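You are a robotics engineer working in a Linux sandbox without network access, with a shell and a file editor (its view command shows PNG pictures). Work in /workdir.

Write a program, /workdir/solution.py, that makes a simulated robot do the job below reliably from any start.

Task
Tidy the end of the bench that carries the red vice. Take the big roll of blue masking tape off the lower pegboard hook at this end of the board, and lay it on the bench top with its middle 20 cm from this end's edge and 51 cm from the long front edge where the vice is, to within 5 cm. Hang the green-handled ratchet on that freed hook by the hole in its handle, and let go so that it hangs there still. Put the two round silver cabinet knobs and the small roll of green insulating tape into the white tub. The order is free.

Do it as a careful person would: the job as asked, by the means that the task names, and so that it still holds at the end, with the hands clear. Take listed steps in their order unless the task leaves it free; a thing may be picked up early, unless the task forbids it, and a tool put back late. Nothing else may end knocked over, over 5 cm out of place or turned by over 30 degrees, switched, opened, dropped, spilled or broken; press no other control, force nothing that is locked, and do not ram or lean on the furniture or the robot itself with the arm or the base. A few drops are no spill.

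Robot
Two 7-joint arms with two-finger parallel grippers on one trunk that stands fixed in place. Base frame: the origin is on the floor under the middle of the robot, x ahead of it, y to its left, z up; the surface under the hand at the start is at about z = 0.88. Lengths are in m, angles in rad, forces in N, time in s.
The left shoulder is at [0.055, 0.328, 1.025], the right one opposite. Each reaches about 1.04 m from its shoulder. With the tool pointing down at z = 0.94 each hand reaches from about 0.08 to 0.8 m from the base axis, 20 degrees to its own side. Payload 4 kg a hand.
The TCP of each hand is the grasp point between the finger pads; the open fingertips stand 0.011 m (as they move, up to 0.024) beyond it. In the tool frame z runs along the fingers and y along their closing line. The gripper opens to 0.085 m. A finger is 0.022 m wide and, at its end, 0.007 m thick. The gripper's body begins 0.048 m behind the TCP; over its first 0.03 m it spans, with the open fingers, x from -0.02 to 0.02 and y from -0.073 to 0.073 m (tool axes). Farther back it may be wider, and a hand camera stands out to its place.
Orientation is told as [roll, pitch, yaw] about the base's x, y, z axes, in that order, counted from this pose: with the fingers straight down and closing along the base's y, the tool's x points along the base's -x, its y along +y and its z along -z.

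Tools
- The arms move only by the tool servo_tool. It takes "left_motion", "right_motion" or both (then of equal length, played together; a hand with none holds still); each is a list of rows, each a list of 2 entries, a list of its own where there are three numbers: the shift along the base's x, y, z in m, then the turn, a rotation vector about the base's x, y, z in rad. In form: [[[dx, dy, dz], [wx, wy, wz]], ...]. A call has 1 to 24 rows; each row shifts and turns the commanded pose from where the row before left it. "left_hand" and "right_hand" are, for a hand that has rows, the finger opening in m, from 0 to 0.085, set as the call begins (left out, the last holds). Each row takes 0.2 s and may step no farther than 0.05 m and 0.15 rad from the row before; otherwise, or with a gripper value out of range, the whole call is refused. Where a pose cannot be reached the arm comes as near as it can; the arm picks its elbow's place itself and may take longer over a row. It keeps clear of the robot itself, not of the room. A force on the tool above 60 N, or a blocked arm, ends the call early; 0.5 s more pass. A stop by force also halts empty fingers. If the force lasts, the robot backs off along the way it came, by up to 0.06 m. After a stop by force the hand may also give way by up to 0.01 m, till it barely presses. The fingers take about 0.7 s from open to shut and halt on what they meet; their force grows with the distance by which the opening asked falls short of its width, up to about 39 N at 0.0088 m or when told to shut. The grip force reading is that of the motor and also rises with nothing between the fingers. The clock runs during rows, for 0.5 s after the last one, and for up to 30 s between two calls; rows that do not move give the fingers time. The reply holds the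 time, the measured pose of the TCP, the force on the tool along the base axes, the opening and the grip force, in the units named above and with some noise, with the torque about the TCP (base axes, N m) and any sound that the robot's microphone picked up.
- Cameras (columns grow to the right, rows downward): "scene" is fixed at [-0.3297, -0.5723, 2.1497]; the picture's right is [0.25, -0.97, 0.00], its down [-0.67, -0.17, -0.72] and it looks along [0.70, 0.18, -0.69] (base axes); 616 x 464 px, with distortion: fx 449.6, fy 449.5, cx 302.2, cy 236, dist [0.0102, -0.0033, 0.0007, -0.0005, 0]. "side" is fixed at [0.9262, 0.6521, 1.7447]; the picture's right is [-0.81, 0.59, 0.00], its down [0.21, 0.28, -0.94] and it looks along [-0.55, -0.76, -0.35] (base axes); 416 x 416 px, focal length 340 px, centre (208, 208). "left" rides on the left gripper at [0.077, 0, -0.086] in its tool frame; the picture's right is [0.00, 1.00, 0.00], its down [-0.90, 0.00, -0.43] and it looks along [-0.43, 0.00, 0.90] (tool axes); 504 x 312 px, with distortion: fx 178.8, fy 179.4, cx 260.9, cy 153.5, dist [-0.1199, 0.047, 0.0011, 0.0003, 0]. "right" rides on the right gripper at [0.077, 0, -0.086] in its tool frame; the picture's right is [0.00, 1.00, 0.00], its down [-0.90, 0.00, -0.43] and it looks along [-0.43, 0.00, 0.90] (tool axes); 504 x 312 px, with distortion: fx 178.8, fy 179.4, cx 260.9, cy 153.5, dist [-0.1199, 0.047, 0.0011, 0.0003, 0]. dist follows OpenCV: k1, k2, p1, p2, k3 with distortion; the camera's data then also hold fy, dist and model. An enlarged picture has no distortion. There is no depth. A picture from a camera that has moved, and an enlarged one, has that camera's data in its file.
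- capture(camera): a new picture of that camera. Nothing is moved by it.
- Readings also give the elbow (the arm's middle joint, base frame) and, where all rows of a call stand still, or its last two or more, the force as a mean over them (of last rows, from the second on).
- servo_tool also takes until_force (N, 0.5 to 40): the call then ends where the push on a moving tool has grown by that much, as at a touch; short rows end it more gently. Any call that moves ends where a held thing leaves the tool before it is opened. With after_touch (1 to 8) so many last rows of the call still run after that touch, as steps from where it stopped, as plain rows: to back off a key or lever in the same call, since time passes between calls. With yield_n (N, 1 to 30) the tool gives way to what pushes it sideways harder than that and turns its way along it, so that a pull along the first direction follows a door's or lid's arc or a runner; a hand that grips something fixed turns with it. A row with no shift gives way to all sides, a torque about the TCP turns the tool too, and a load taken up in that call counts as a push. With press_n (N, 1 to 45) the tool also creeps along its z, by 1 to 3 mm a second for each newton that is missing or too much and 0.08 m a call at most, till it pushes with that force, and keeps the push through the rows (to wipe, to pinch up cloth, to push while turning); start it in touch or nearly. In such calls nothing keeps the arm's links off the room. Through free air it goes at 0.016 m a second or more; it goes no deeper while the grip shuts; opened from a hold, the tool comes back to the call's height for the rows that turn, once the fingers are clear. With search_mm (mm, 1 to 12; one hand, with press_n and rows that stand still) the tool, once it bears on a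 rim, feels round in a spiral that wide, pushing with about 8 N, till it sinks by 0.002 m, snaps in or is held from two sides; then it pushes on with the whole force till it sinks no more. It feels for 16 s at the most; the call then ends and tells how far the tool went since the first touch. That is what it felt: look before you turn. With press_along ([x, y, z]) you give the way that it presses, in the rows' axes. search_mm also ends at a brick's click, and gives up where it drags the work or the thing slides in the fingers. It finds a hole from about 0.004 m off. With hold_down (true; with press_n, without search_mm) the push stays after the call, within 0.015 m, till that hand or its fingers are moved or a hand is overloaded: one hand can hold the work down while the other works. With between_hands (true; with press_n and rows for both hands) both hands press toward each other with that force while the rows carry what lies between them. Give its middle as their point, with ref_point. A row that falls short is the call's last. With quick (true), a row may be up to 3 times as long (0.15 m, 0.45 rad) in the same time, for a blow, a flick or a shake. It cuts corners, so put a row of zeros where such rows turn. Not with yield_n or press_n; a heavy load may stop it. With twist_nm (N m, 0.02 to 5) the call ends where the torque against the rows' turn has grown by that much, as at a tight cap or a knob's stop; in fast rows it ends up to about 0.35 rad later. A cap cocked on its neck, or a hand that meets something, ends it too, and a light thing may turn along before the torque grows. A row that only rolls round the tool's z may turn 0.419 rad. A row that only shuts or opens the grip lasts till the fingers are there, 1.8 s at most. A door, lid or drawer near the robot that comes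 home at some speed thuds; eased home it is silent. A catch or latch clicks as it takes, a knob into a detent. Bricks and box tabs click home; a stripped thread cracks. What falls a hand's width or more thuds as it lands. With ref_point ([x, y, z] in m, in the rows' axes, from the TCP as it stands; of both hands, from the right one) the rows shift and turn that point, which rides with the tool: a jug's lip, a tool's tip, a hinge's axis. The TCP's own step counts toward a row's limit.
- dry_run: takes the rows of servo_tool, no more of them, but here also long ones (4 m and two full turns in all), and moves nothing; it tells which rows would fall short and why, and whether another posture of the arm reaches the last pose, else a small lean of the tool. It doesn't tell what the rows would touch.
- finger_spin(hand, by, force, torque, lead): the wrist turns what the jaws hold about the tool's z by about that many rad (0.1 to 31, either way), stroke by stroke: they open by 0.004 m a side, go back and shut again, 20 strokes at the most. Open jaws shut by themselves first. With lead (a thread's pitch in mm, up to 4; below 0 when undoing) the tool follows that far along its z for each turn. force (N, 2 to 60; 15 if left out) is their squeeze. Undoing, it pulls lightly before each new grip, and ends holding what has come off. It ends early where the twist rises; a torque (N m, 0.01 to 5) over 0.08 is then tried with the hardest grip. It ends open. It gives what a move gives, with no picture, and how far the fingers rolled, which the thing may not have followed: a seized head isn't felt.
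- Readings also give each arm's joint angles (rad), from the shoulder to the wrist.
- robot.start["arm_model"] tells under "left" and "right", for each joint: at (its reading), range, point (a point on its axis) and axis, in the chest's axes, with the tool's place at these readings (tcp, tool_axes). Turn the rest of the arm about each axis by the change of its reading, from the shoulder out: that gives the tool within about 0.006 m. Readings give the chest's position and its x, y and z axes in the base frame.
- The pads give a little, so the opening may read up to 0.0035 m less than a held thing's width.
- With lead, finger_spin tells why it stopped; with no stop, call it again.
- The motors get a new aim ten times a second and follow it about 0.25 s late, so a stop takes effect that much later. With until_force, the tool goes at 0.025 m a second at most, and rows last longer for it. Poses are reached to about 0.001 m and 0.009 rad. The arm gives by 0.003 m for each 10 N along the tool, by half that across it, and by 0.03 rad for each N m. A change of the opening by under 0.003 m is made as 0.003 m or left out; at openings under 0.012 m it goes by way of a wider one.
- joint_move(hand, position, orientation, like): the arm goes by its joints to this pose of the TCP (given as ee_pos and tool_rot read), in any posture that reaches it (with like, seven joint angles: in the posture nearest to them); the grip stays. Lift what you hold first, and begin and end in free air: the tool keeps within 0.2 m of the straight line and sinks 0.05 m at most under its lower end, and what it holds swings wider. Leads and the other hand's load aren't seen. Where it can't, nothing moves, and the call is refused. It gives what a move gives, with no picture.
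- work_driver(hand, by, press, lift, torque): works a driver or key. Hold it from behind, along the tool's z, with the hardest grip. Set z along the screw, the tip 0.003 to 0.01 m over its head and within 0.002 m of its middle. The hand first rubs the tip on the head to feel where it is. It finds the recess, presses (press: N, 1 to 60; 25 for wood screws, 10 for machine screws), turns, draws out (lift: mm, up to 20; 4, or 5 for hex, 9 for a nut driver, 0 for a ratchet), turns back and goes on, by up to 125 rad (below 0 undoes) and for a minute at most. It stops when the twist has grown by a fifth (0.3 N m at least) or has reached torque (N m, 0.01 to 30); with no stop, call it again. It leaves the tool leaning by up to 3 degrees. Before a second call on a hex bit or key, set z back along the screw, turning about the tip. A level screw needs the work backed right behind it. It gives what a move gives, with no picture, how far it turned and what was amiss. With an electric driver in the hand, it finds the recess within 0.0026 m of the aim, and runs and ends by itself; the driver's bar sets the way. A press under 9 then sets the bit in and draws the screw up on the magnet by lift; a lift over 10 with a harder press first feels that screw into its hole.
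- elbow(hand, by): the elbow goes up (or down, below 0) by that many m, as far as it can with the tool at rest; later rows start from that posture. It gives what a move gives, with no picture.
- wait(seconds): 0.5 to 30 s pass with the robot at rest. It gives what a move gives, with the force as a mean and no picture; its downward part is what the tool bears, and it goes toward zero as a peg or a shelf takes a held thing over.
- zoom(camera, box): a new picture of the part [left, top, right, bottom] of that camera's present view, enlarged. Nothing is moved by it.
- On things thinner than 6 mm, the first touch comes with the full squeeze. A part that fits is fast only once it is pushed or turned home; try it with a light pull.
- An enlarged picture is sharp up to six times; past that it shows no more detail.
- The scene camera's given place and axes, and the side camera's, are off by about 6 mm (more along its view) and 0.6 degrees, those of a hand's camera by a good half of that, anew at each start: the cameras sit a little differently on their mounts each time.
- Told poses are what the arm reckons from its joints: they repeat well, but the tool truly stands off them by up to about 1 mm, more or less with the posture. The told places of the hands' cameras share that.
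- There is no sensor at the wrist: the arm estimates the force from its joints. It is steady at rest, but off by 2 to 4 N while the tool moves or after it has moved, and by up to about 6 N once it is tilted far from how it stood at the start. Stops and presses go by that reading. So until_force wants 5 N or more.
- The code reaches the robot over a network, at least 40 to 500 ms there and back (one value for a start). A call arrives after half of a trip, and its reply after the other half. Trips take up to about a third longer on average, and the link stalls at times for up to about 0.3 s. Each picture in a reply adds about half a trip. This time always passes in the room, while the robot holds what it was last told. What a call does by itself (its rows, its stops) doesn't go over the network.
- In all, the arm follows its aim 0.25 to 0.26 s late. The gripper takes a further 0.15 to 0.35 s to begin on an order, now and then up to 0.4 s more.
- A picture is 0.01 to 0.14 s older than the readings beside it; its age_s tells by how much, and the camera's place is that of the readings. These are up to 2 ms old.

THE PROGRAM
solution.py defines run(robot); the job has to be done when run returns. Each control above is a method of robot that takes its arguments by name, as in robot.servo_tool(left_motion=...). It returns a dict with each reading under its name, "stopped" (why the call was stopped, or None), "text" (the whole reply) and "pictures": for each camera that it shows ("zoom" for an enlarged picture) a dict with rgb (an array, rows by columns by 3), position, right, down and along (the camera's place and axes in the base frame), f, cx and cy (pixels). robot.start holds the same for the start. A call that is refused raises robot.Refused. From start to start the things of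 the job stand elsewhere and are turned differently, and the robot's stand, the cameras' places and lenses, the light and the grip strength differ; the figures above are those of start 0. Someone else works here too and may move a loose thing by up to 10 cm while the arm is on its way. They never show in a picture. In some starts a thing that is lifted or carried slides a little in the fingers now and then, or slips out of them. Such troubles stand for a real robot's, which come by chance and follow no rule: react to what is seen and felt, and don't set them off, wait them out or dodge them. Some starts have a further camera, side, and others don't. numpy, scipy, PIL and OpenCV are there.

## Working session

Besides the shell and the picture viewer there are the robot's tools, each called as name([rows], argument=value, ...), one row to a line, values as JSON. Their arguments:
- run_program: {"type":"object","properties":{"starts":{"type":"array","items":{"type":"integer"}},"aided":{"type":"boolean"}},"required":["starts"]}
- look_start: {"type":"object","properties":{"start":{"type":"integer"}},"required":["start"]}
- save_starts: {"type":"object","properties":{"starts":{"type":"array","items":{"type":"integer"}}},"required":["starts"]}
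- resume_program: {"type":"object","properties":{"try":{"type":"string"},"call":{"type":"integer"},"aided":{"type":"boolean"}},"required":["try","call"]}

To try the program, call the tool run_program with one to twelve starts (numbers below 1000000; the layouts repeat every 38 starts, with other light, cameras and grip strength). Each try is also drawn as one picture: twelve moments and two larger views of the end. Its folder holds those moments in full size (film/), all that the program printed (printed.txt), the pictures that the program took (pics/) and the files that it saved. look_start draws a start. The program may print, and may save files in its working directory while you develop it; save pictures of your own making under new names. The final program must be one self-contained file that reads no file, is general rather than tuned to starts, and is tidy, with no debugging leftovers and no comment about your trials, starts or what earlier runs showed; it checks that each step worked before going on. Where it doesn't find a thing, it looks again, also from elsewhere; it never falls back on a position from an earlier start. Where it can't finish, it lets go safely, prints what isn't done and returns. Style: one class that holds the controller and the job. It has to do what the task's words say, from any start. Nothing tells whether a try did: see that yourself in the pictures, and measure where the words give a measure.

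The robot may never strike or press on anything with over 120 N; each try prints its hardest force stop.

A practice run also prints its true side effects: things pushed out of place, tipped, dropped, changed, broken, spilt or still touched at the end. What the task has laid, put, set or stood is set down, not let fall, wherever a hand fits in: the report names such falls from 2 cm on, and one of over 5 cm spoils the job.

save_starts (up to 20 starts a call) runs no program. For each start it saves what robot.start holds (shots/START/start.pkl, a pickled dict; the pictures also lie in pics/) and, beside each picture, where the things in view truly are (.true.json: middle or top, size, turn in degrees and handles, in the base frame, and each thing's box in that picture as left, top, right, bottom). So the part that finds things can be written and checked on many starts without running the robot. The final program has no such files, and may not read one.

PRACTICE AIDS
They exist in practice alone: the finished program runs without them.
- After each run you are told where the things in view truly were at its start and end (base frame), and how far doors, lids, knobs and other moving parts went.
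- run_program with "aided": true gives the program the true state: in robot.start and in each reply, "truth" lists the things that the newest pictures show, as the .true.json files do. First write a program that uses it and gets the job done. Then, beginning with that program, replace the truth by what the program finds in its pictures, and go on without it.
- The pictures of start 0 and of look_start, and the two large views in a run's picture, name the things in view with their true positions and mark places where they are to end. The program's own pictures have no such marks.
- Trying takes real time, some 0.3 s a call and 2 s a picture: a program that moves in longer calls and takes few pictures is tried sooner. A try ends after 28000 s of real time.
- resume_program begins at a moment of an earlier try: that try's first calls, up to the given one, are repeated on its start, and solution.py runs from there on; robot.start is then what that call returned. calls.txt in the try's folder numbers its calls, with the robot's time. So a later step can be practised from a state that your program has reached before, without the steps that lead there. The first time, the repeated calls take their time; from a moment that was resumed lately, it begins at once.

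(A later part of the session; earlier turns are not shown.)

```bash
cd /workdir && sed -n 1,470p main.py
```

```text
"""Tidies the end of the workbench with the right arm and its hand camera.

Poses are 4 x 4 matrices in the base frame. A thing's own frame lies in its underside. A solid is
(shape, low corner, high corner); its shape is 'box', or the axis 'x' or 'z' of a cylinder.
"""
import itertools
from collections import Counter

import cv2
import numpy as np
from numpy.linalg import inv, norm
from scipy.optimize import least_squares
from scipy.spatial.transform import Rotation

BENCH = 0.88
UP = np.array([0.0, 0.0, 1.0])
SHOULDER = np.array([0.055, -0.328, 1.025])
UPPER_ARM, FOREARM, WRIST = 0.421, 0.314, 0.31
PALM = [('box', (-0.02, -0.068, -0.095), (0.02, 0.068, -0.055)),
        ('box', (-0.054, -0.016, -0.122), (0.098, 0.016, -0.084)),
        ('box', (0.035, -0.046, -0.165), (0.077, 0.046, -0.137)),
        ('z', (-0.045, -0.045, -0.36), (0.045, 0.045, -0.085))]
TO_BOARD = -np.pi / 2
EYE_HEIGHT = 0.39
TRIES = 9
ROUNDS = 24
COUNTS = {'tub': 1, 'ratchet': 1, 'roll': 1, 'tape': 1, 'knob': 2}

# Where the camera surveys the bench from: x, y, how far aside of that it looks, and the hand's heading.
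STATIONS = [(0.46, -0.40, 0, 0, 1.0), (0.46, -0.22, 0, 0, TO_BOARD), (0.30, -0.22, 0, 0, TO_BOARD),
            (0.30, -0.40, 0, 0, TO_BOARD), (0.30, -0.58, 0, -0.06, TO_BOARD),
            (0.44, -0.57, 0.02, -0.07, TO_BOARD), (0.56, -0.55, 0.06, -0.08, TO_BOARD),
            (0.60, -0.40, 0.06, 0, TO_BOARD), (0.61, -0.22, 0.07, 0, TO_BOARD), (0.46, -0.40, 0, 0, TO_BOARD)]
MORE_STATIONS = [(0.54, -0.30, 0.1, -0.06, 0), (0.62, -0.12, 0.15, -0.15, -0.6), (0.44, -0.12, 0, -0.1, -0.8),
                 (0.24, -0.30, 0, 0, -0.8), (0.26, -0.54, 0, -0.16, -1.2), (0.42, -0.54, 0.05, -0.2, -1.2),
                 (0.56, -0.56, 0.2, -0.12, -0.6)]
# The hand's shifts for looking at the roll on its hook and at the prongs: a first set, and one for looking again.
ROLL_LOOKOUTS = (((-0.06, 0.2, 0.01), (-0.02, 0.2, -0.06), (-0.1, 0.2, -0.06)),
                 ((-0.01, 0.25, -0.02), (-0.07, 0.25, -0.1), (-0.14, 0.24, -0.02)))
PRONG_LOOKOUTS = (((0.05, 0, 0), (-0.05, 0, 0), (0, 0, 0.01)),
                  ((0.03, 0.015, -0.015), (-0.075, 0.01, -0.005), (-0.025, 0.02, 0)))

# Measured from the corner where the bench top's end edge meets its front edge.
ROLL_GOAL = np.array([0.20, -0.51, 0.0])
ROLL_AREA = np.array([0.20, -0.672, 0.71])
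PRONG_AREA = np.array([0.202, -0.615, 0.767])
PRONG_SLOPE = np.radians(65.8)
FURNITURE = [
    ('box', (0.080, -0.172, 0.000), (0.200, 0.000, 0.015)),    # vice: foot, body, jaws, screw
    ('box', (0.105, -0.170, 0.000), (0.175, -0.065, 0.080)),
    ('box', (0.085, -0.068, 0.050), (0.195, 0.005, 0.140)),
    ('box', (0.060, 0.000, 0.010), (0.220, 0.140, 0.090)),
    ('box', (0.495, -0.390, 0.000), (0.645, -0.250, 0.055)),   # grinder: foot, switch, rest, post, shield
    ('box', (0.550, -0.250, 0.010), (0.590, -0.232, 0.045)),
    ('box', (0.400, -0.240, 0.089), (0.460, -0.204, 0.106)),
    ('box', (0.422, -0.230, 0.055), (0.438, -0.212, 0.100)),
    ('box', (0.393, -0.275, 0.190), (0.467, -0.242, 0.225)),
    ('x', (0.407, -0.415, 0.030), (0.453, -0.225, 0.220)),     # its near wheel, motor, far wheel
    ('x', (0.453, -0.382, 0.063), (0.687, -0.258, 0.187)),
    ('x', (0.680, -0.440, 0.005), (0.740, -0.200, 0.245)),
    ('box', (-0.100, -0.800, 0.000), (1.000, -0.700, 1.200)),  # wall and pegboard
]

SOLIDS = {
    'tape': [('z', (-0.031, -0.031, 0), (0.031, 0.031, 0.019))],
    'roll': [('z', (-0.056, -0.056, 0), (0.056, 0.056, 0.025))],
    'knob': [('z', (-0.016, -0.016, 0), (0.016, 0.016, 0.012)),
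             ('z', (-0.011, -0.011, 0.012), (0.011, 0.011, 0.025))],
    'fallen knob': [('z', (-0.016, -0.016, 0), (0.016, 0.016, 0.03))],
    'tub': [('box', (-0.069, -0.055, 0), (0.069, 0.055, 0.05))],
    'ratchet': [('box', (-0.1, -0.0145, 0), (0.004, 0.0145, 0.022)),
                ('box', (0.004, -0.007, 0.005), (0.067, 0.007, 0.017)),
                ('z', (0.0665, -0.0165, 0), (0.0995, 0.0165, 0.032))],
}
# The tub as a hand inside it meets it, and the discs (offset, radius) that a thing and the fingers take up there.
OPEN_TUB = SOLIDS | {'tub': [
    ('box', (-0.12, -0.11, 0), (-0.062, 0.11, 0.05)), ('box', (0.062, -0.11, 0), (0.12, 0.11, 0.05)),
    ('box', (-0.12, -0.11, 0), (0.12, -0.052, 0.05)), ('box', (-0.12, 0.052, 0), (0.12, 0.11, 0.05))]}
TUB_FLOOR = 0.003
TUB_SPOTS = 0.005 * (np.arange(-8, 9)[:, None] + 1j * np.arange(-6, 7)).ravel()
FOOTPRINTS = {'tape': ((0, 0.031), (0.038, 0.011)), 'knob': ((0, 0.016), (0.0215, 0.011), (-0.0215, 0.011))}
RELEASE_HEIGHTS = (0, 0.006, 0.012)
# Points on a thing's top at which the fingertips can draw it along.
TOPS = {'knob': [(0, 0, 0.025)], 'ratchet': [(-0.06, 0, 0.022), (-0.03, 0, 0.022), (0.083, 0, 0.032)],
        'tape': [(0.025 * np.cos(a), 0.025 * np.sin(a), 0.019) for a in np.arange(12) * np.pi / 6],
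        'roll': [(0.047 * np.cos(a), 0.047 * np.sin(a), 0.025) for a in np.arange(12) * np.pi / 6]}

# How things look: (cue, height, weight, outline, sizes). Cues are colours, 'edge', 'shade' (darker than the
# surroundings) and 'parallax' (unlike from view to view, as what stands on the bench is). Outlines are 'band'
# (inner and outer radius), 'bar' (two ends and half width), 'rim' (outer half sides and thickness), and for
# edges 'circle' (centre and radius), 'sides' (two ends and half width) and 'frame' (half sides).
LOOKS = {
    'tape': [('green', 0.019, 1.0, 'band', (0.020, 0.030)),
             ('green', 0.019, -0.7, 'band', (0.012, 0.0195)),
             ('green', 0.019, -0.3, 'band', (0.032, 0.036))],
    'roll': [('blue', 0.025, 1.0, 'band', (0.041, 0.056)),
             ('blue', 0.025, -0.6, 'band', (0.033, 0.041)),
             ('blue', 0.025, -0.4, 'band', (0.056, 0.064))],
    'knob': [('grey', 0.012, 0.3, 'band', (0, 0.015)),
             ('grey', 0.006, -0.2, 'band', (0.019, 0.024)),
             ('edge', 0.025, 0.45, 'circle', (0, 0.008)),
             ('edge', 0.007, 0.45, 'circle', (0, 0.0158))],
    'fallen knob': [('parallax', 0, 0.6, 'band', (0, 0.017)),
                    ('parallax', 0, -0.5, 'band', (0.025, 0.031)),
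                    ('grey', 0.025, 0.25, 'band', (0, 0.01)),
                    ('shade', 0.012, 0.25, 'band', (0, 0.016)),
                    ('shade', 0.006, -0.15, 'band', (0.019, 0.024)),
                    ('edge', 0.014, 0.4, 'circle', (0, 0.0158))],
    'tub': [('pale', 0.05, 0.7, 'rim', (0.066, 0.055, 0.008)),
            ('pale', 0.05, -0.5, 'rim', (0.076, 0.062, 0.007)),
            ('edge', 0.05, 0.4, 'frame', (0.069, 0.055)),
            ('edge', 0.05, 0.2, 'frame', (0.062, 0.052))],
    'ratchet': [('green', 0.0195, 0.25, 'bar', (-0.098, -0.083, 0.012)),
                ('green', 0.0195, 0.35, 'bar', (-0.0215, 0.0035, 0.0105)),
                ('green', 0.0195, -0.3, 'bar', (-0.0825, -0.0215, 0.02)),
                ('dark', 0.0195, 0.3, 'bar', (-0.0825, -0.0215, 0.013)),
                ('edge', 0.011, 0.3, 'circle', (0.083, 0.0163)),
                ('edge', 0.011, 0.2, 'sides', (0.006, 0.06, 0.007))],
}
RADIUS = {'tape': 0.036, 'roll': 0.064, 'knob': 0.025, 'fallen knob': 0.032, 'tub': 0.096, 'ratchet': 0.105}
SYMMETRY = {'tub': np.pi, 'ratchet': 2 * np.pi}
CLOSE_MATCH = {'tape': 0.45, 'roll': 0.45, 'knob': 0.45, 'fallen knob': 0.25, 'tub': 0.55, 'ratchet': 0.6}
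MATCH = {'tape': 0.5, 'roll': 0.5, 'knob': 0.58, 'fallen knob': 0.66, 'tub': 0.8, 'ratchet': 0.78}
# What may come to rest on another thing: the score from which it surely lies flat, and the axes it may tilt about.
PROPPED = {'tape': (0.75, np.eye(3)[:2]), 'roll': (0.75, np.eye(3)[:2]), 'ratchet': (0.95, np.eye(3)[1:2])}

# Half outlines: the prongs' upturned tips from their tops down, and the ratchet's handle from its hole.
PRONG_GAP = 0.0223
PRONG_STROKES = [[(0.0087, -0.017, 0), (0.0087, -0.0008, 0), (0.0112, 0, 0), (0.0136, -0.0008, 0),
                  (0.0136, -0.017, 0)]]
HANDLE_STROKES = [[(0, 0.01, 0.009), (0.0041, 0.01, 0.0086), (0.0077, 0.0097, 0.0076), (0.0107, 0.009, 0.0061),
                   (0.0128, 0.008, 0.0043), (0.014, 0.0065, 0.0024), (0.0145, 0.003, 0), (0.0145, -0.01, 0)]]

# Finger openings: on the way in, the least and most while holding, and on letting go.
OPENINGS = {'tape': (0.030, 0.009, 0.023, 0.026), 'roll': (0.042, 0.012, 0.026, 0.036),
            'knob': (0.041, 0.026, 0.036, 0.037), 'fallen knob': (0.050, 0.020, 0.036, 0.037),
            'ratchet': (0.040, 0.009, 0.021, 0.038)}


def sort_of(kind):
    """A fallen knob looks different, but counts as a knob."""
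    return kind.split()[-1]


def unit(vector):
    return np.asarray(vector) / norm(vector, axis=-1, keepdims=True)


def ramp(value, start, end):
    return np.clip((value - start) / (end - start), 0, 1)


def wrap(angle):
    return (angle + np.pi) % (2 * np.pi) - np.pi


def pose(position=(0, 0, 0), turn=(0, 0, 0)):
    result = np.eye(4)
    result[:3, :3], result[:3, 3] = cv2.Rodrigues(np.array(turn, float))[0], position
    return result


def tool_pose(position, heading, lean=0.0, bank=0.0):
    """The hand with its camera toward heading and its fingers leaning that way from straight down."""
    result = pose(position)
    result[:3, :3] = Rotation.from_euler('ZXY', (heading, bank, -lean)).as_matrix() * (1, -1, -1)
    return result


# The ratchet is hung with the hand leaning over its head, so that the camera sees the hole.
HANGING_HOLD = tool_pose((0.04, 0, 0.0235), np.pi, np.radians(55))
HOLE = pose((-0.0875, 0, 0.011))
AIMS = ((0, 0), (-0.0025, 0), (0.0025, 0), (-0.005, 0), (0.005, 0), (0, 0.0025), (0, -0.0025))
# The hole is too deep to pass the prong's bend: it comes to rest this far down the tip, its axis at this slope.
BEND = 0.0155
HANGING_SLOPE = np.radians(45)


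def backed(tool, distance):
    return tool @ pose((0, 0, -distance))


def apply(frame, points):
    return np.asarray(points) @ np.swapaxes(frame[..., :3, :3], -1, -2) + frame[..., None, :3, 3]


def turn_between(start, end):
    return Rotation.from_matrix(end[:3, :3] @ start[:3, :3].T).as_rotvec()


def bearing(position):
    return np.arctan2(position[1] - SHOULDER[1], position[0] - SHOULDER[0])


def tool_angles(tool):
    """Heading, lean and bank; the heading is counted so that it never passes the wrist's stop."""
    heading, bank, lean = Rotation.from_matrix(tool[:3, :3] * (1, -1, -1)).as_euler('ZXY')
    ahead = bearing(backed(tool, WRIST)[:3, 3])
    return np.array([ahead + wrap(heading - ahead), -lean, bank])


def way(*stops, step=0.045):
    """Poses a servo row apart that lead through the stops."""
    poses = []
    for start, end in zip(stops, stops[1:]):
        a, b = (np.r_[stop[:3, 3], tool_angles(stop)] for stop in (start, end))
        rows = 1 + int(max(norm((b - a)[:3]) / step, abs(b - a)[3:].sum() / 0.14))
        poses += [tool_pose(p[:3], *p[3:]) for p in np.linspace(a, b, rows + 1)[1:]]
    return poses


def skin(solids, spacing):
    """Points all over the solids' surfaces, and their middles."""
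    clouds = []
    for shape, low, high in solids:
        half = np.subtract(high, low) / 2
        points = np.array(list(itertools.product(
            *(np.linspace(-1, 1, 2 + int(2 * abs(h) / spacing)) for h in half))))
        points = points[abs(points).max(1) == 1]
        if shape != 'box':
            across = np.arange(3) != 'xyz'.index(shape)
            square = points[:, across]
            points[:, across] *= (abs(square).max(1) / (norm(square, axis=1) + 1e-9))[:, None]
        clouds.append(low + half * (1 + np.vstack([points, np.zeros(3)])))
    return np.vstack(clouds)


def distance(points, solid):
    """Signed distance of each point from the solid."""
    shape, low, high = solid
    half = np.subtract(high, low, dtype=np.float32) / 2
    x, y, z = (abs(points[..., i] - (low[i] + half[i])) for i in range(3))
    if shape == 'x':
        beyond = x - half[0], np.hypot(y, z) - half[1]
    elif shape == 'z':
        beyond = np.hypot(x, y) - half[0], z - half[2]
    else:
        beyond = x - half[0], y - half[1], z - half[2]
    return np.sqrt(sum(np.maximum(b, 0) ** 2 for b in beyond)) + np.minimum(np.max(beyond, axis=0), 0)


def fingertip(opening):
    return np.interp(opening, (0.016, 0.05, 0.085), (0.024, 0.020, 0.011))


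def fingers(opening):
    """The solids of both fingers in the tool's frame."""
    tip, pad = fingertip(opening), opening / 2
    parts = [(0.011, pad, pad + 0.0075, tip - 0.006, tip),
             (0.011, pad, pad + 0.014, tip - 0.042, tip - 0.006),
             (0.020, pad, pad + 0.031, -0.06, tip - 0.043)]
    return [('box', (-x, side * inner, back), (x, side * outer, front))
            for x, inner, outer, back, front in parts for side in (-1, 1)]


def body(opening, held=None, grain=1.0):
    """Points of the hand and its load, in the tool's frame."""
    load = [apply(inv(held[1]), skin(SOLIDS[held[0]], 0.012 * grain))] if held else []
    return np.vstack([skin(fingers(opening)[:4], 0.012 * grain), skin(fingers(opening)[4:], 0.021 * grain),
                      skin(PALM, 0.032 * grain), *load])


def gaps(tools, points, obstacles):
    """The room between the points, carried to each pose, and each obstacle (pose, solid)."""
    points = points.astype(np.float32)
    return np.array([distance(apply((inv(frame) @ tools).astype(np.float32), points), solid).min(-1)
                     for frame, solid in obstacles]).T


def crowding(room):
    return np.exp(-np.maximum(room, -0.02) / 0.004) + 2 * ramp(room, 0.0015, -0.0015)


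def ways_out(tool, load, edge):
    """(two shifts, cost) of the ways to leave a place: along the fingers, upward, or level at first.

    A load that lies close to the bench's end edge is better carried away from it at once."""
    back, level, inward = -tool[:3, 2], np.cross(tool[:3, 1], UP), edge + 0.09 - tool[0, 3]
    ways = [((0.05 * back, 0.1 * back), 0), ((0.05 * UP, 0.1 * UP), 0.05), ((0.035 * back, 0.07 * back), 0.5)]
    if load == 'ratchet':
        ways += [((side * level + 0.003 * UP, side * level + 0.1 * UP), 0.4) for side in (-0.05, 0.05)]
    elif load and inward > 0.03:
        ways = [((0.035 * UP, (inward, 0, 0.1)), 0)] + [(shifts, cost + 0.3) for shifts, cost in ways]
    return ways


def elbow_up(tool):
    """The highest place of the elbow for this pose of the tool, and that of the wrist."""
    wrist = backed(tool, WRIST)[:3, 3]
    span, along = norm(wrist - SHOULDER), unit(wrist - SHOULDER)
    cos = np.clip((UPPER_ARM ** 2 + span ** 2 - FOREARM ** 2) / (2 * UPPER_ARM * span), -1, 1)
    return SHOULDER + UPPER_ARM * (along * cos + unit(UP - along * along[2]) * np.sqrt(1 - cos ** 2)), wrist


def reachable(tool, slack=0.0):
    elbow, wrist = elbow_up(tool)
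    return (0.245 - slack < norm(wrist - SHOULDER) < 0.712 + slack
            and unit(wrist - elbow) @ tool[:3, 2] > np.cos(1.93 + 6 * slack)
            and abs(tool_angles(tool)[0] - bearing(wrist)) < 2.5 + 20 * slack)


def project(view, points):
    local = (np.asarray(points) - view['camera'][:3, 3]) @ view['camera'][:3, :3]
    return view['centre'] + view['f'] * local[..., :2] / np.maximum(local[..., 2:], 1e-3)


def sample(view, image, points, outside=0.0):
    pixels = project(view, points).astype(np.float32)
    return cv2.remap(image, pixels[..., 0], pixels[..., 1], cv2.INTER_LINEAR, borderValue=(outside,) * 4)


def propped(place):
    """Whether a thing in this pose rests on another one instead of lying flat on the bench."""
    return place[2, 3] > BENCH + 0.003 or place[2, 2] < 0.998


def blank_out(views, solids):
    """The views with these (pose, solid) pairs left out of what they show."""
    return [view | {'cover': view['cover'] + solids} for view in views]


def solids_of(things, solids=SOLIDS):
    return [(place, solid) for kind, place in things for solid in solids[kind]]


def cue(colour, name, cell):
    """How well each cell of a map of log colours shows the cue.

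    Edges carry twice their direction; parallax gives a value and its square, for their spread between views."""
    r, g, b = np.moveaxis(colour, -1, 0)
    if name == 'green':
        return ramp(g - (r + b) / 2, 0.13, 0.28) * ramp(g - r, -0.15, 0)
    if name == 'blue':
        return ramp(b - np.maximum(r, g), 0, 0.3)
    if name == 'parallax':
        detail = b - cv2.GaussianBlur(b, (0, 0), 0.008 / cell)
        return detail + 1j * detail ** 2
    if name == 'shade':
        return ramp(cv2.GaussianBlur(g, (0, 0), 0.02 / cell) - g, 0.03, 0.25)
    if name == 'edge':
        slope = (cv2.Sobel(colour, cv2.CV_32F, 1, 0) + 1j * cv2.Sobel(colour, cv2.CV_32F, 0, 1)) / 8
        return (slope ** 2).sum(2) / ((abs(slope) ** 2).sum(2) + 0.6 * cell)
    neutral = ramp(r - b, 0.7, 0.45) * ramp(g - r, 0.1, 0)
    return neutral * {'grey': ramp(g - r, -0.5, -0.35), 'dark': ramp(g, 4.35, 3.95),
                      'pale': ramp(g, 3.7, 4.3)}[name]


def template(outline, sizes, u, v, cell):
    """The outline's weight at the places u, v of the thing's frame."""
    def inside(depth):
        return ramp(depth, -cell / 2, cell / 2)

    def line(offset):
        return np.exp(-0.5 * (offset / max(0.0008, 0.6 * cell)) ** 2)

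    a, b, c = (*sizes, 0)[:3]
    if outline == 'band':
        return inside(np.minimum(np.hypot(u, v) - a, b - np.hypot(u, v)))
    if outline == 'bar':
        return inside(np.minimum(u - a, b - u)) * inside(c - abs(v))
    if outline == 'rim':
        depth = np.minimum(a - abs(u), b - abs(v))
        return inside(np.minimum(depth, c - depth))
    if outline == 'circle':
        return line(np.hypot(u - a, v) - b) * np.exp(2j * np.arctan2(v, u - a))
    if outline == 'sides':
        return -line(abs(v) - c) * inside(np.minimum(u - a, b - u))
    return line(abs(u) - a) * inside(b - abs(v)) - line(abs(v) - b) * inside(a - abs(u))


class BenchJob:
    """The controller and the job. A step that goes wrong raises RuntimeError and is taken up anew."""

    def __init__(self, robot):
        self.robot = robot
        self.reading = robot.start
        self.aim = self.tool()
        self.opening = self.reading['right_opening']
        self.lens = robot.start['pictures']['right']
        self.lens_pose = inv(self.aim) @ self.camera_pose(self.lens)
        self.mount = np.eye(4)      # the camera's true pose in its told one
        self.cast = np.zeros(3)     # its colour cast
        self.corner = None          # of the bench top
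        self.things = []            # (kind, pose) of what lies on the bench
        self.in_tub = []            # (kind, pose in the tub's frame)
        self.held = None            # (kind, the tool's pose in the thing's frame)
        self.failed = []            # poses of the tool that are better not tried again
        self.dropped = set()        # the kinds that slipped out and have not been set down since
        self.tub_drawn = False
        self.roll_down = False
        self.tip = None             # the frame of the prong's tip that the ratchet goes on
        self.hung = None            # the ratchet's pose on the hook

    # ---------------------------------------------------------------- motion

    def tool(self):
        result = pose(self.reading['right_ee_pos'])
        result[:3, :3] = Rotation.from_euler('xyz', self.reading['right_tool_rot']).as_matrix() * (-1, 1, -1)
        return result

    def follow(self, poses, opening=None, touch=None):
        """Servos through the poses; tells whether a touch of that many newtons ended the way."""
        options = {} if touch is None else {'until_force': touch}
        if opening is not None:
            self.opening = options['right_hand'] = float(opening)
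        for first in range(0, len(poses), 24):
            part = [self.aim] + poses[first:first + 24]
            rows = [[(b - a)[:3, 3].tolist(), turn_between(a, b).tolist()] for a, b in zip(part, part[1:])]
            self.reading = self.robot.servo_tool(right_motion=rows, **options)
            stopped = self.reading['stopped']
            short = norm((self.tool() - part[-1])[:3, 3]) > 0.012 or norm(turn_between(self.tool(), part[-1])) > 0.06
            self.aim = self.tool() if stopped or short else part[-1]
            if self.held and (self.reading['right_opening'] < 0.004 or 'left the tool' in (stopped or '')):
                kind, self.held = self.held[0], None
                self.dropped.add(kind)
                raise RuntimeError(f'the {kind} slipped from the fingers')
            if (stopped or short) and touch is None:
                raise RuntimeError(f'the arm was stopped: {stopped}' if stopped else 'the arm fell short')
            if stopped or short:
                return True
        return False

    def move(self, *stops, step=0.045, opening=None, touch=None):
        return self.follow(way(self.aim, *stops, step=step), opening, touch)

    def set_fingers(self, opening):
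        self.follow([self.aim], opening)
        return self.reading['right_opening']

    def travel(self, target, opening=None):
        """Goes to the pose through free air, as low over the bench as its things allow."""
        def lifted(tool, height, slant):
            rise = max(0, height - tool[2, 3])
            steep = slant and tool[2, 2] < -0.8
            return backed(tool, -rise / tool[2, 2]) if steep else pose(rise * UP) @ tool

        def routes():
            for height, slant in itertools.product(np.arange(BENCH + 0.1, BENCH + 0.33, 0.04), (True, False)):
                first, last = lifted(self.aim, height, slant), lifted(target, height, slant)
                yield [first, last, target]
                (x0, y0), (x1, y1) = first[:2, 3], last[:2, 3]
                for x, y in ((x0, y1), (x1, y0), (0.42, y0), (0.42, y1)):
                    middle = tool_pose((x, y, height), *(tool_angles(first) + tool_angles(last)) / 2)
                    yield [first, middle, last, target]

        points, obstacles = body(self.opening if opening is None else opening, self.held), self.obstacles()
        wanted = min(0.025, 0.9 * gaps(np.array([self.aim, target]), points, obstacles).min())
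        best = (np.inf, None)
        for stops in routes():
            poses = way(self.aim, *stops, step=0.02)
            flaw = 0.005 * sum(not reachable(p, 0.01) for p in poses)
            if flaw < best[0]:
                flaw += max(0, wanted - gaps(np.array(poses), points, obstacles).min())
                best = min(best, (flaw, stops), key=lambda route: route[0])
            if flaw == 0:
                break
        self.move(*best[1], opening=opening)
        sag = elbow_up(self.aim)[0][2] - self.reading['right_elbow'][2]
        if sag > 0.05:
            self.reading = self.robot.elbow(hand='right', by=float(min(sag, 0.4)))

    def unwind(self):
        """Brings the arm into its elbow-up posture, high over the middle of the work."""
        home = tool_pose((0.42, -0.38, BENCH + 0.28), TO_BOARD)
        if self.corner is not None:
            self.travel(home)
        ahead = float(bearing(home[:3, 3]))
        self.reading = self.robot.joint_move(
            hand='right', position=home[:3, 3].tolist(),
            orientation=Rotation.from_matrix(home[:3, :3] * (-1, 1, -1)).as_euler('xyz').tolist(),
```

```bash
cd /workdir && sed -n 470,900p main.py
```

```text
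            orientation=Rotation.from_matrix(home[:3, :3] * (-1, 1, -1)).as_euler('xyz').tolist(),
            like=[ahead, 0.2, 0, 1.4, 0, 1.6, TO_BOARD - ahead])
        self.aim = self.tool()

    # ---------------------------------------------------------------- sight

    @staticmethod
    def camera_pose(picture):
        result = np.eye(4)
        result[:3] = np.column_stack([picture[key] for key in ('right', 'down', 'along', 'position')])
        return result

    def look(self, target, zoom):
        """An enlarged picture of the hand's camera around the target."""
        lens = self.lens
        local = apply(inv(self.tool() @ self.lens_pose @ self.mount), [target])
        matrix = np.array([[lens['f'], 0, lens['cx']], [0, lens.get('fy', lens['f']), lens['cy']], [0, 0, 1.0]])
        distortion = np.array(lens.get('dist', np.zeros(5)), float)
        pixel = cv2.projectPoints(local, np.zeros(3), np.zeros(3), matrix, distortion)[0]
        size = np.array(lens['rgb'].shape[1::-1])
        half = size // (2 * zoom)
        middle = np.clip(pixel.ravel(), half, size - half).astype(int)
        box = np.r_[middle - half, middle + half].astype(int).tolist()
        picture = self.robot.zoom(camera='right', box=box)['pictures']['zoom']
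        cover = [(self.tool(), solid) for solid in fingers(self.reading['right_opening'])]
        if self.held:
            cover += solids_of([(self.held[0], self.tool() @ inv(self.held[1]))])
        told = self.camera_pose(picture)
        return {'rgb': picture['rgb'], 'f': picture['f'], 'centre': np.array([picture['cx'], picture['cy']]),
                'told': told, 'camera': told @ self.mount, 'cover': cover}

    def look_from(self, tool, target, zoom):
        self.travel(tool)
        return self.look(target, zoom)

    def colours(self, view, blur=0.7):
        smooth = cv2.GaussianBlur(view['rgb'].astype(np.float32), (0, 0), blur)
        return (np.log(smooth + 6) - self.cast).astype(np.float32)

    def uncovered(self, view):
        """One where neither the hand, its load nor the furniture stands in the picture."""
        mask = np.ones(view['rgb'].shape[:2], np.float32)
        for frame, solid in view['cover'] + [(pose(self.corner), solid) for solid in FURNITURE[:-1]]:
            points = apply(frame, skin([solid], 0.03))
            points = points[apply(inv(view['camera']), points)[:, 2] > 0.02]
            if len(points) > 2:
                cv2.fillConvexPoly(mask, cv2.convexHull(project(view, points).astype(np.int32)), 0)
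        return cv2.erode(mask, np.ones((7, 7)))

    def match(self, views, kind, frame, span, cell, angles=(0.0,), count=1):
        """The best (score, pose) pairs of a thing lying in the frame's xy plane, within span of its origin."""
        margin = int(np.ceil(RADIUS[kind] / cell))
        nx, ny = (int(np.ceil(s / cell)) + margin for s in np.broadcast_to(span, 2))
        x, y = np.meshgrid(np.arange(-nx, nx + 1) * cell, np.arange(-ny, ny + 1) * cell)
        maps = {layer[:2]: [0, 0] for layer in LOOKS[kind]}
        for view in views:
            pixel = norm(view['camera'][:3, 3] - frame[:3, 3]) / view['f']
            colours, mask = self.colours(view, max(0.7, 0.35 * cell / pixel)), self.uncovered(view)
            for (name, height), sums in maps.items():
                points = apply(frame, np.dstack([x, y, np.full_like(x, height)]))
                facing = (unit(points - view['camera'][:3, 3]) @ frame[:3, 2]) ** 12
                weight = facing * cv2.erode(sample(view, mask, points), np.ones((3, 3)))
                sums[0] += weight * cue(sample(view, colours, points), name, cell)
                sums[1] += weight

        def correlate(image, kernel):
            full = cv2.filter2D(image.astype(np.float32), -1, kernel.astype(np.float32))
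            return full[margin:-margin, margin:-margin]

        near = np.s_[ny - margin:ny + margin + 1, nx - margin:nx + margin + 1]
        scores = []
        for angle in angles:
            spun = (x[near] + 1j * y[near]) * np.exp(-1j * angle)
            scores.append(0)
            for name, height, share, outline, sizes in LOOKS[kind]:
                total, weight = maps[name, height]
                mean, kernel = total / (weight + 1e-4), template(outline, sizes, spun.real, spun.imag, cell)
                if name == 'edge':
                    kernel = kernel * np.exp(2j * angle)
                elif name == 'parallax':
                    mean = ramp(np.sqrt(abs(mean.imag - mean.real ** 2)), 0.04, 0.12)
                fit = correlate(mean.real, kernel.real) + (name == 'edge' and correlate(mean.imag, kernel.imag))
                seen = correlate(weight / (weight + 1e-4), abs(kernel))
                scores[-1] += share * fit / np.maximum(seen, 0.6 * abs(kernel).sum())
        best, which = np.max(scores, axis=0), np.argmax(scores, axis=0)
        x, y = x[margin:-margin, margin:-margin], y[margin:-margin, margin:-margin]
        found = []
        for _ in range(count):
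            at = np.unravel_index(best.argmax(), best.shape)
            found.append((best[at], frame @ pose((x[at], y[at], 0), angles[which[at]] * UP)))
            best[np.hypot(x - x[at], y - y[at]) < 0.028] = -1
        return found

    def refine(self, views, kind, guess, span=0.012):
        """The score and the exact pose of a thing that lies about at the guess."""
        if kind not in SYMMETRY:
            return self.match(views, kind, guess, span, 0.001)[0]
        guess = self.match(views, kind, guess, span, 0.002, np.arange(-3, 4) * 0.04)[0][1]
        return self.match(views, kind, guess, 0.002, 0.001, np.arange(-2, 3) * 0.012)[0]

    def prop_up(self, views, kind, flat):
        """Raises and tilts a poor fit (score, pose), as the thing may rest on another; keeps it if that is no help."""
        sure, axes = PROPPED[kind]
        best, points = flat, skin(SOLIDS[kind], 0.02)
        angles = (-0.04, 0, 0.04) if kind in SYMMETRY else (0,)
        for step in (0.016, 0.016, 0.008, 0.008, 0.004) if 0.25 < flat[0] < sure else ():
            tilts = step / RADIUS[kind] * np.vstack([axes, -axes])
            moves = [pose(step * UP), pose(-step * UP)] + [pose(step * UP * k, tilt) for tilt in tilts for k in (0, 1)]
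            frames = [best[1] @ move for move in moves if apply(best[1] @ move, points)[:, 2].min() > BENCH - 0.004]
            fits = [self.match(views, kind, frame, step + 0.004, 0.002, angles)[0] for frame in frames]
            best = max(best, *fits, key=lambda fit: fit[0])
        return self.refine(views, kind, best[1], 0.004) if best[0] > flat[0] + 0.08 else flat

    @staticmethod
    def trace(views, frame, strokes, span):
        """Shifts the frame until its strokes, and their mirror images, lie on edges.

        The span is across, upward and in depth as seen. Gives the edges' strength and the shifted frame."""
        lines = [np.linspace(a, b, 2 + int(norm(np.subtract(b, a)) / 0.0008)) * (side, 1, 1)
                 for stroke in strokes for a, b in zip(stroke, stroke[1:]) for side in (-1, 1)]
        starts, ends = np.vstack([line[:-1] for line in lines]), np.vstack([line[1:] for line in lines])
        ray = unit(frame[:3, 3] - np.mean([view['camera'][:3, 3] for view in views], axis=0))
        basis = np.array([frame[:3, 0], unit(np.cross(ray, frame[:3, 0])), 2.5 * ray])
        span = np.divide(span, (1, 1, 2.5))
        for step, blur in ((0.0007, 2.0), (0.00025, 1.2), (0.0001, 1.0)):
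            shifts = np.array(list(itertools.product(*(np.arange(-s, s + step / 2, step) for s in span)))) @ basis
            strength = 0
            for view in views:
                smooth = cv2.GaussianBlur(view['rgb'].astype(np.float32), (0, 0), blur)
                along = unit(project(view, apply(frame, ends)) - project(view, apply(frame, starts)))
                points = apply(frame, (starts + ends) / 2) + shifts[:, None]
                across = sum(weight[:, None] * sample(view, cv2.Sobel(smooth, cv2.CV_32F, *order) / 8, points)
                             for weight, order in ((along[:, 1], (1, 0)), (-along[:, 0], (0, 1))))
                strength = strength + np.log1p(np.minimum(norm(across, axis=-1), 30) / 2).mean(1) / len(views)
            frame, span = pose(shifts[strength.argmax()]) @ frame, (1.5 * step, 1.5 * step, 2.5 * step)
        return strength.max(), frame

    def station(self, eye, target, heading=TO_BOARD):
        """The tool's pose that shows the target from eye, in the part of the picture that is free of the hand."""
        along = pose(turn=-heading * UP)[:3, :3] @ unit(np.subtract(target, eye))
        lean, bank = np.arcsin(along[0]) + 0.14, np.arctan2(along[1], -along[2])
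        return tool_pose(eye, heading, lean, bank) @ pose(-self.lens_pose[:3, 3])

    def calibrate(self, views):
        """Finds how the camera sits on its mount, and its colour cast, from the wood of the bench top."""
        def on_bench(view, pixels, mount):
            camera = view['told'] @ mount
            rays = np.c_[(pixels - view['centre']) / view['f'], np.ones(len(pixels))] @ camera[:3, :3].T
            return camera[:2, 3] + rays[:, :2] * (BENCH - camera[2, 3]) / rays[:, 2:]

        def mismatch(error):
            mount = pose(error[:3], error[3:])
            return np.concatenate([(on_bench(a, p, mount) - on_bench(b, q, mount)).ravel()
                                   for a, p, b, q in pairs])

        sift, matcher = cv2.SIFT_create(600, contrastThreshold=0.008), cv2.BFMatcher(crossCheck=True)
        features, pairs = [], []
        for view in views:
            keys, codes = sift.detectAndCompute(cv2.GaussianBlur(view['rgb'][..., 0], (0, 0), 0.8), None)
            if len(keys) > 5:
                features.append((view, np.array([key.pt for key in keys]), codes))
        for (a, p, a_codes), (b, q, b_codes) in itertools.combinations(features, 2):
            i, j = np.array([(m.queryIdx, m.trainIdx) for m in matcher.match(a_codes, b_codes)]).T
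            near = norm(on_bench(a, p[i], self.mount) - on_bench(b, q[j], self.mount), axis=1) < 0.025
            if near.sum() > 5:
                pairs.append((a, p[i[near]], b, q[j[near]]))
        if len(pairs) < len(views):
            raise RuntimeError('the bench top is not seen well enough')
        error = np.zeros(6)
        for scale in (0.004, 0.0015, 0.0007):
            error = least_squares(mismatch, error, loss='cauchy', f_scale=scale, x_scale=0.003).x
        self.mount = pose(error[:3], error[3:])
        for view in views:
            view['camera'] = view['told'] @ self.mount
        pixels = np.log(np.vstack([view['rgb'][::4, ::4].reshape(-1, 3) for view in views]) + 6.0)
        warmth = pixels[:, 0] - pixels[:, 2]
        wood = pixels[(warmth > np.median(warmth)) & (pixels[:, 0] > np.median(pixels[:, 0]))]
        self.cast = np.median(wood - wood[:, :1], axis=0) - (0, -0.36, -0.82)

    def find_corner(self, views):
        """The bench top's corner, from the lines where its wood ends."""
        x, y = np.meshgrid(np.arange(0, 0.9, 0.002), np.arange(-0.65, 0.05, 0.002))
        points = np.dstack([x, y, np.full_like(x, BENCH)])
        maps = np.array([sample(view, self.colours(view), points, np.nan) for view in views])
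        seen = np.isfinite(maps).sum(0)
        mean = np.nansum(maps, axis=0) / np.maximum(seen, 1)

        def edge(woodiness, seen):
            profile = np.percentile(woodiness, 75, axis=0)
            profile = np.maximum(profile, profile.max() - 1)
            covered = seen.mean(0) > 0.5
            rise = np.convolve((profile[3:] - profile[:-3]) * (covered[3:] & covered[:-3]), (1, 1, 1), 'same')
            if rise.max() < 0.3:
                raise RuntimeError("the bench's edges are not found")
            return rise.argmax()

        end = edge((mean @ (2, 0, -1))[25:240, :230], seen[25:240, :230, 0] > 0)
        beside_vice = np.s_[:150:-1, end + 105:]
        front = edge((mean @ (1, 0, -1))[beside_vice].T, seen[beside_vice][..., 0].T > 0)
        return np.array([x[0, end] + 0.003, y[-1 - front, 0] - 0.003, BENCH])

    def find_things(self, views, kinds):
        """Notes what lies on the bench. A thing known to be put away has to be seen there more surely."""
        middle, span = pose(self.corner + (0.342, -0.35, 0)), (0.33, 0.34)
        turn = sum(np.arctan2(tub[1, 0], tub[0, 0]) for tub in self.places('tub'))
        self.things = []
        for kind in kinds:
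            sort, rest = sort_of(kind), blank_out(views, solids_of(self.things))
            angles = turn + np.arange(0, SYMMETRY.get(kind, 0.01), 0.1) - np.pi / 2
            cell, count = (0.002, 10) if sort == 'knob' else (0.004, 2)
            rough = self.match(rest, kind, middle, span, cell, angles, count)
            fits = sorted((self.refine(rest, kind, place, 0.006) for _, place in rough
                           if not self.overlap(kind, place, self.things)), key=lambda fit: -fit[0])
            if kind in PROPPED and fits and self.missing(kind):
                fits = [self.prop_up(rest, kind, fits[0])]
            for score, place in fits:
                if self.overlap(kind, place, self.things):
                    continue
                if score > MATCH[kind] + 0.1 and not self.missing(sort):
                    self.forget(sort)
                if score > MATCH[kind] and self.missing(sort):
                    self.things.append((kind, place))

    def forget(self, kind):
        """Gives up the belief that one thing of this kind is put away."""
        if kind == 'ratchet':
            self.hung = None
        elif self.stowed(kind):
            del self.in_tub[[other for other, _ in self.in_tub].index(kind)]

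    def search_tub(self):
        """Notes where the tub stands and what it holds, looking from further places while something is missing.

        What is known to have been put there may be seen less surely than anything else."""
        tub, views, known = self.the('tub'), [], Counter(kind for kind, _ in self.in_tub)
        for x, y in ((0, 0), (-0.08, 0.1), (0.04, 0.13), (-0.12, -0.06)):
            stations = [self.station(tub[:3, 3] + (x - back, y, EYE_HEIGHT), tub[:3, 3], heading)
                        for back in np.arange(0, 0.4, 0.03) for heading in (TO_BOARD, -0.8, 0)]
            views.append(self.look_from(next(filter(reachable, stations), stations[-1]), tub[:3, 3], 3))
            score, seen = self.refine(views, 'tub', tub)
            if score < MATCH['tub']:
                raise RuntimeError('the tub is not where it was seen before')
            tub[:], self.in_tub = seen, []
            for kind, span in (('tape', (0.034, 0.024)), ('knob', (0.048, 0.038)), ('fallen knob', (0.048, 0.038))):
                sort, others = sort_of(kind), solids_of([('tub', tub), *self.contents()], OPEN_TUB)
                rest = blank_out(views, others) if kind == 'fallen knob' else views
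                for score, place in self.match(rest, kind, tub @ pose(TUB_FLOOR * UP), span, 0.001, count=4):
                    least = MATCH[kind] + (-0.06 if self.stowed(sort) < known[sort] else 0.04)
                    if score > least and self.missing(sort) and not self.overlap(kind, place, self.contents()):
                        self.in_tub.append((sort, inv(tub) @ place))
            if not any(map(self.missing, FOOTPRINTS)):
                return

    @staticmethod
    def overlap(kind, place, things):
        """Whether a find is only a part of what the tub holds or, for a knob, of any of these things."""
        def within(other, point):
            if other == 'tub':
                return (abs(point[0, :2]) < (0.075, 0.061)).all()
            return sort_of(kind) == 'knob' and min(distance(point, solid)[0] for solid in SOLIDS[other]) < 0.008

        return any(within(other, apply(inv(frame) @ place, [0.008 * UP])) for other, frame in things)

    def look_around(self, stations):
        """Pictures of the bench from those of the stations where the hand and its load have room."""
        views = []
        for x, y, dx, dy, heading in stations:
            target = (x + dx, y + dy, BENCH)
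            tool = self.station((x, y, BENCH + EYE_HEIGHT), target, heading)
            if self.corner is None:
                self.move(tool)
            elif gaps(tool[None], body(self.opening, self.held), self.obstacles()).min() > 0.015:
                self.travel(tool)
            else:
                continue
            views.append(self.look(target, 2))
        return views

    def survey(self):
        """Looks over this end of the bench, and again from elsewhere if something is missing."""
        views = []
        for stations, kinds in ((STATIONS, COUNTS), (MORE_STATIONS, [*COUNTS, 'fallen knob'])):
            views += self.look_around(stations)
            if self.corner is None:
                self.calibrate(views)
                self.corner = self.find_corner(views)
            self.find_things(views, kinds)
            if self.places('tub') and any(map(self.missing, FOOTPRINTS)):
                self.search_tub()
            if not any(self.missing(kind) for kind in COUNTS if kind != 'roll' or self.roll_down):
                return

    # ---------------------------------------------------------------- planning

    def places(self, kind):
        return [place for other, place in self.things if sort_of(other) == kind]

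    def contents(self):
        return [(kind, self.the('tub') @ spot) for kind, spot in self.in_tub]

    def stowed(self, kind):
        return [other for other, _ in self.in_tub].count(kind)

    def holding(self, kind):
        return self.held is not None and self.held[0] == kind

    def missing(self, kind):
        put_away = self.hung is not None if kind == 'ratchet' else self.stowed(kind)
        return len(self.places(kind)) + self.holding(kind) + put_away < COUNTS[kind]

    def the(self, kind):
        if not self.places(kind):
            raise RuntimeError(f'the {kind} is not found')
        return self.places(kind)[0]

    def obstacles(self, but=None, inside=False):
        """(pose, solid) of the furniture and of all known things, but for the one at this pose.

        The tub is one block, unless the hand is to go inside it."""
        things = [thing for thing in self.things if thing[1] is not but]
        things += [] if self.hung is None else [('ratchet', self.hung)]
        return ([(pose(self.corner), solid) for solid in FURNITURE]
                + (solids_of(things + self.contents(), OPEN_TUB) if inside else solids_of(things)))

    @staticmethod
    def holds(kind):
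        """The ways to hold a thing, or to set the fingertips on a spot, as poses of the tool in its frame."""
        leans, width, grips = {
            'tape': ((0, 0.2, -0.2, 0.35, -0.35, 0.6, -0.6), 0.017, [(0, 0.022, 0.005, 0), (0, -0.022, 0.005, 0)]),
            'roll': ((0.3, 0), 0.018, [(0, 0.047, 0.005, 0), (0, -0.047, 0.005, 0)]),
            'knob': ((0, 0.2, -0.2, 0.4, -0.4), 0.032, [(0, 0, 0, 0)]),
            'ratchet': ((0, 0.3, -0.3, 0.55, 0.8), 0.016, [(0.0275, 0, 0, 0), (0.0275, 0, 0, np.pi)]),
            'fingertips': ((0, 0.4, 0.75, 1.05), 0, [(0, 0, 0, 0)]),
        }[kind]
        return [pose((x, y, max(z, 0.015 * abs(lean) * (kind == 'tape'))), heading * UP)
                @ backed(tool_pose((0.01 * np.sin(lean), 0, 0.011 * abs(np.sin(lean))), 0, lean), fingertip(width))
                for lean in leans for x, y, z, heading in grips]

    @staticmethod
    def turned(place, count=24):
        return [place @ pose(turn=angle * UP) for angle in np.arange(count) * 2 * np.pi / count]

    def rank(self, options, hold, opening, load, obstacles, keep=12):
        """(cost, place, way out) for the best of the options (place, cost) that the hand and its load have room at.

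        Ever fewer of them are checked ever more finely."""
        places, costs = zip(*options)
        hand = opening, (load, hold) if load else None
        tools = np.array(places) @ hold
        near = [(frame, solid) for frame, solid in obstacles
                if distance(apply(inv(frame), tools[:, :3, 3]), solid).min() < 0.3]
        twist = wrap(np.arctan2(tools[:, 1, 0], tools[:, 0, 0]) - bearing(tools[:, :3, 3].T)) + 0.8
        costs = costs + 0.02 * twist ** 2 + 0.6 * (1 + tools[:, 2, 2])
        for failed in self.failed:
            costs += 2 * (norm((tools - failed)[:, :3, 3], axis=1) < 0.015) * (tools[:, :3, 0] @ failed[:3, 0] > 0.9)
        order = np.argsort(costs + crowding(gaps(tools, body(*hand), near)).sum(1))
        ways = ((0, i, out, extra) for i in order if reachable(tools[i])
                for out, extra in ways_out(tools[i], load, self.corner[0])
                if reachable(pose(out[1]) @ tools[i], 0.008))
        plans = list(itertools.islice(ways, 320))
        for grain, steps in ((1, 4), (0.35, 10)):
            points, checked = body(*hand, grain), []
            for _, i, out, extra in plans:
                shifts = *np.linspace(0, out[0], steps), *np.linspace(*out, steps)[1:]
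                room = gaps(np.array([pose(shift) for shift in shifts]) @ tools[i], points, near).min(0)
                if room.min() > -0.005:
                    checked.append((costs[i] + extra + crowding(room).sum(), i, out, extra))
            plans = sorted(checked, key=lambda plan: plan[0])[:keep]
        return [(cost, places[i], out) for cost, i, out, _ in plans]

    def overhang(self, tub):
        """How closely the furniture hangs over each spot of the tub."""
        columns = [[(spot.real, spot.imag, z) for z in np.arange(0.05, 0.25, 0.01)] for spot in TUB_SPOTS]
        room = np.min([distance(apply(tub, columns) - self.corner, solid).min(1) for solid in FURNITURE], axis=0)
        return np.minimum(3, np.exp((0.015 - room) / 0.012))

    def open_side(self):
        """Where the tub stands under the furniture: a frame inside it that faces the wall to draw it out by."""
        if self.tub_drawn or not self.places('tub') or len(self.in_tub) == 3:
            return None
        tub = self.the('tub')
        best = (self.overhang(tub).mean() - 0.4, None)
        for side, inset in zip(self.turned(tub, 4), (0.037, 0.027) * 2):
            drawn = pose(0.04 * side[:3, 0]) @ tub
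            room = gaps(drawn[None], skin(SOLIDS['tub'], 0.008), self.obstacles(tub)).min()
            option = (self.overhang(drawn).mean() + 0.2 * crowding(room), side @ pose((inset, 0, 0.015)))
            best = min(best, option, key=lambda choice: choice[0])
        return best[1]

    def tub_places(self, kind):
        """(pose, cost) of good spots in the tub; the cost tells how badly what is still to come then fits in."""
        def costs_of(thing, filled):
            offsets, radii = np.transpose(FOOTPRINTS[thing])
            discs = TUB_SPOTS[:, None, None] + np.exp(1j * np.arange(12) * np.pi / 6)[:, None] * offsets
            rooms = [0.062 - abs(discs.real), 0.052 - abs(discs.imag)]
            rooms += [abs(discs - spot) - FOOTPRINTS[other][0][1] for other, spot in filled]
            return overhung + sum(crowding((room - radii).min(-1)) for room in rooms).min(1)

        def choices(things, filled, count):
            """(own cost, cost of the things after it, spot) for the first thing."""
            costs = costs_of(things[0], filled)
            for i in np.argsort(costs)[:count]:
                later = choices(things[1:], filled + [(things[0], TUB_SPOTS[i])], 16) if things[1:] else []
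                yield costs[i], min((own + rest for own, rest, _ in later), default=0), TUB_SPOTS[i]

        tub = self.the('tub')
        overhung = self.overhang(tub)
        coming = Counter({thing: COUNTS[thing] - self.stowed(thing) for thing in FOOTPRINTS}) - Counter([kind])
        filled = [(other, complex(*spot[:2, 3])) for other, spot in self.in_tub]
        best = sorted(choices([kind, *coming.elements()], filled, 120), key=lambda choice: sum(choice[:2]))[:30]
        return [(tub @ pose((spot.real, spot.imag, TUB_FLOOR + height)), later + 30 * height)
                for _, later, spot in best for height in RELEASE_HEIGHTS]

    def bench_places(self, angles):
        """Poses all over the part of the bench that lies between the vice and the pegboard."""
        return [pose(self.corner + (x, y, 0), angle * UP) for x in np.arange(0.06, 0.46, 0.035)
                for y in np.arange(-0.58, -0.22, 0.035) for angle in angles]

    def destinations(self, kind):
        """(pose, cost) of the places where a thing of this kind may be set down."""
        if kind == 'ratchet':
            options = [(place, 0.3 * abs(place[0, 0]) + abs(place[0, 3] - 0.5))
                       for place in self.bench_places(np.pi / 2 + np.array((-0.3, 0, 0.3)))]
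            obstacles = self.obstacles(*self.places(kind)) + [(pose(self.corner + ROLL_GOAL), *SOLIDS['roll'])]
            plans = self.rank(options, HANGING_HOLD, OPENINGS[kind][0], kind, obstacles, 60)
            if not plans:
                raise RuntimeError('there is no room to lay the ratchet ready')
            return [(place, cost) for cost, place, _ in plans]
        if kind == 'roll':
            spots = [(pose(self.corner + ROLL_GOAL + (x, y, 0)), 25 * np.hypot(x, y))
                     for x, y in itertools.product((-0.024, -0.012, 0, 0.012, 0.024), repeat=2)]
```

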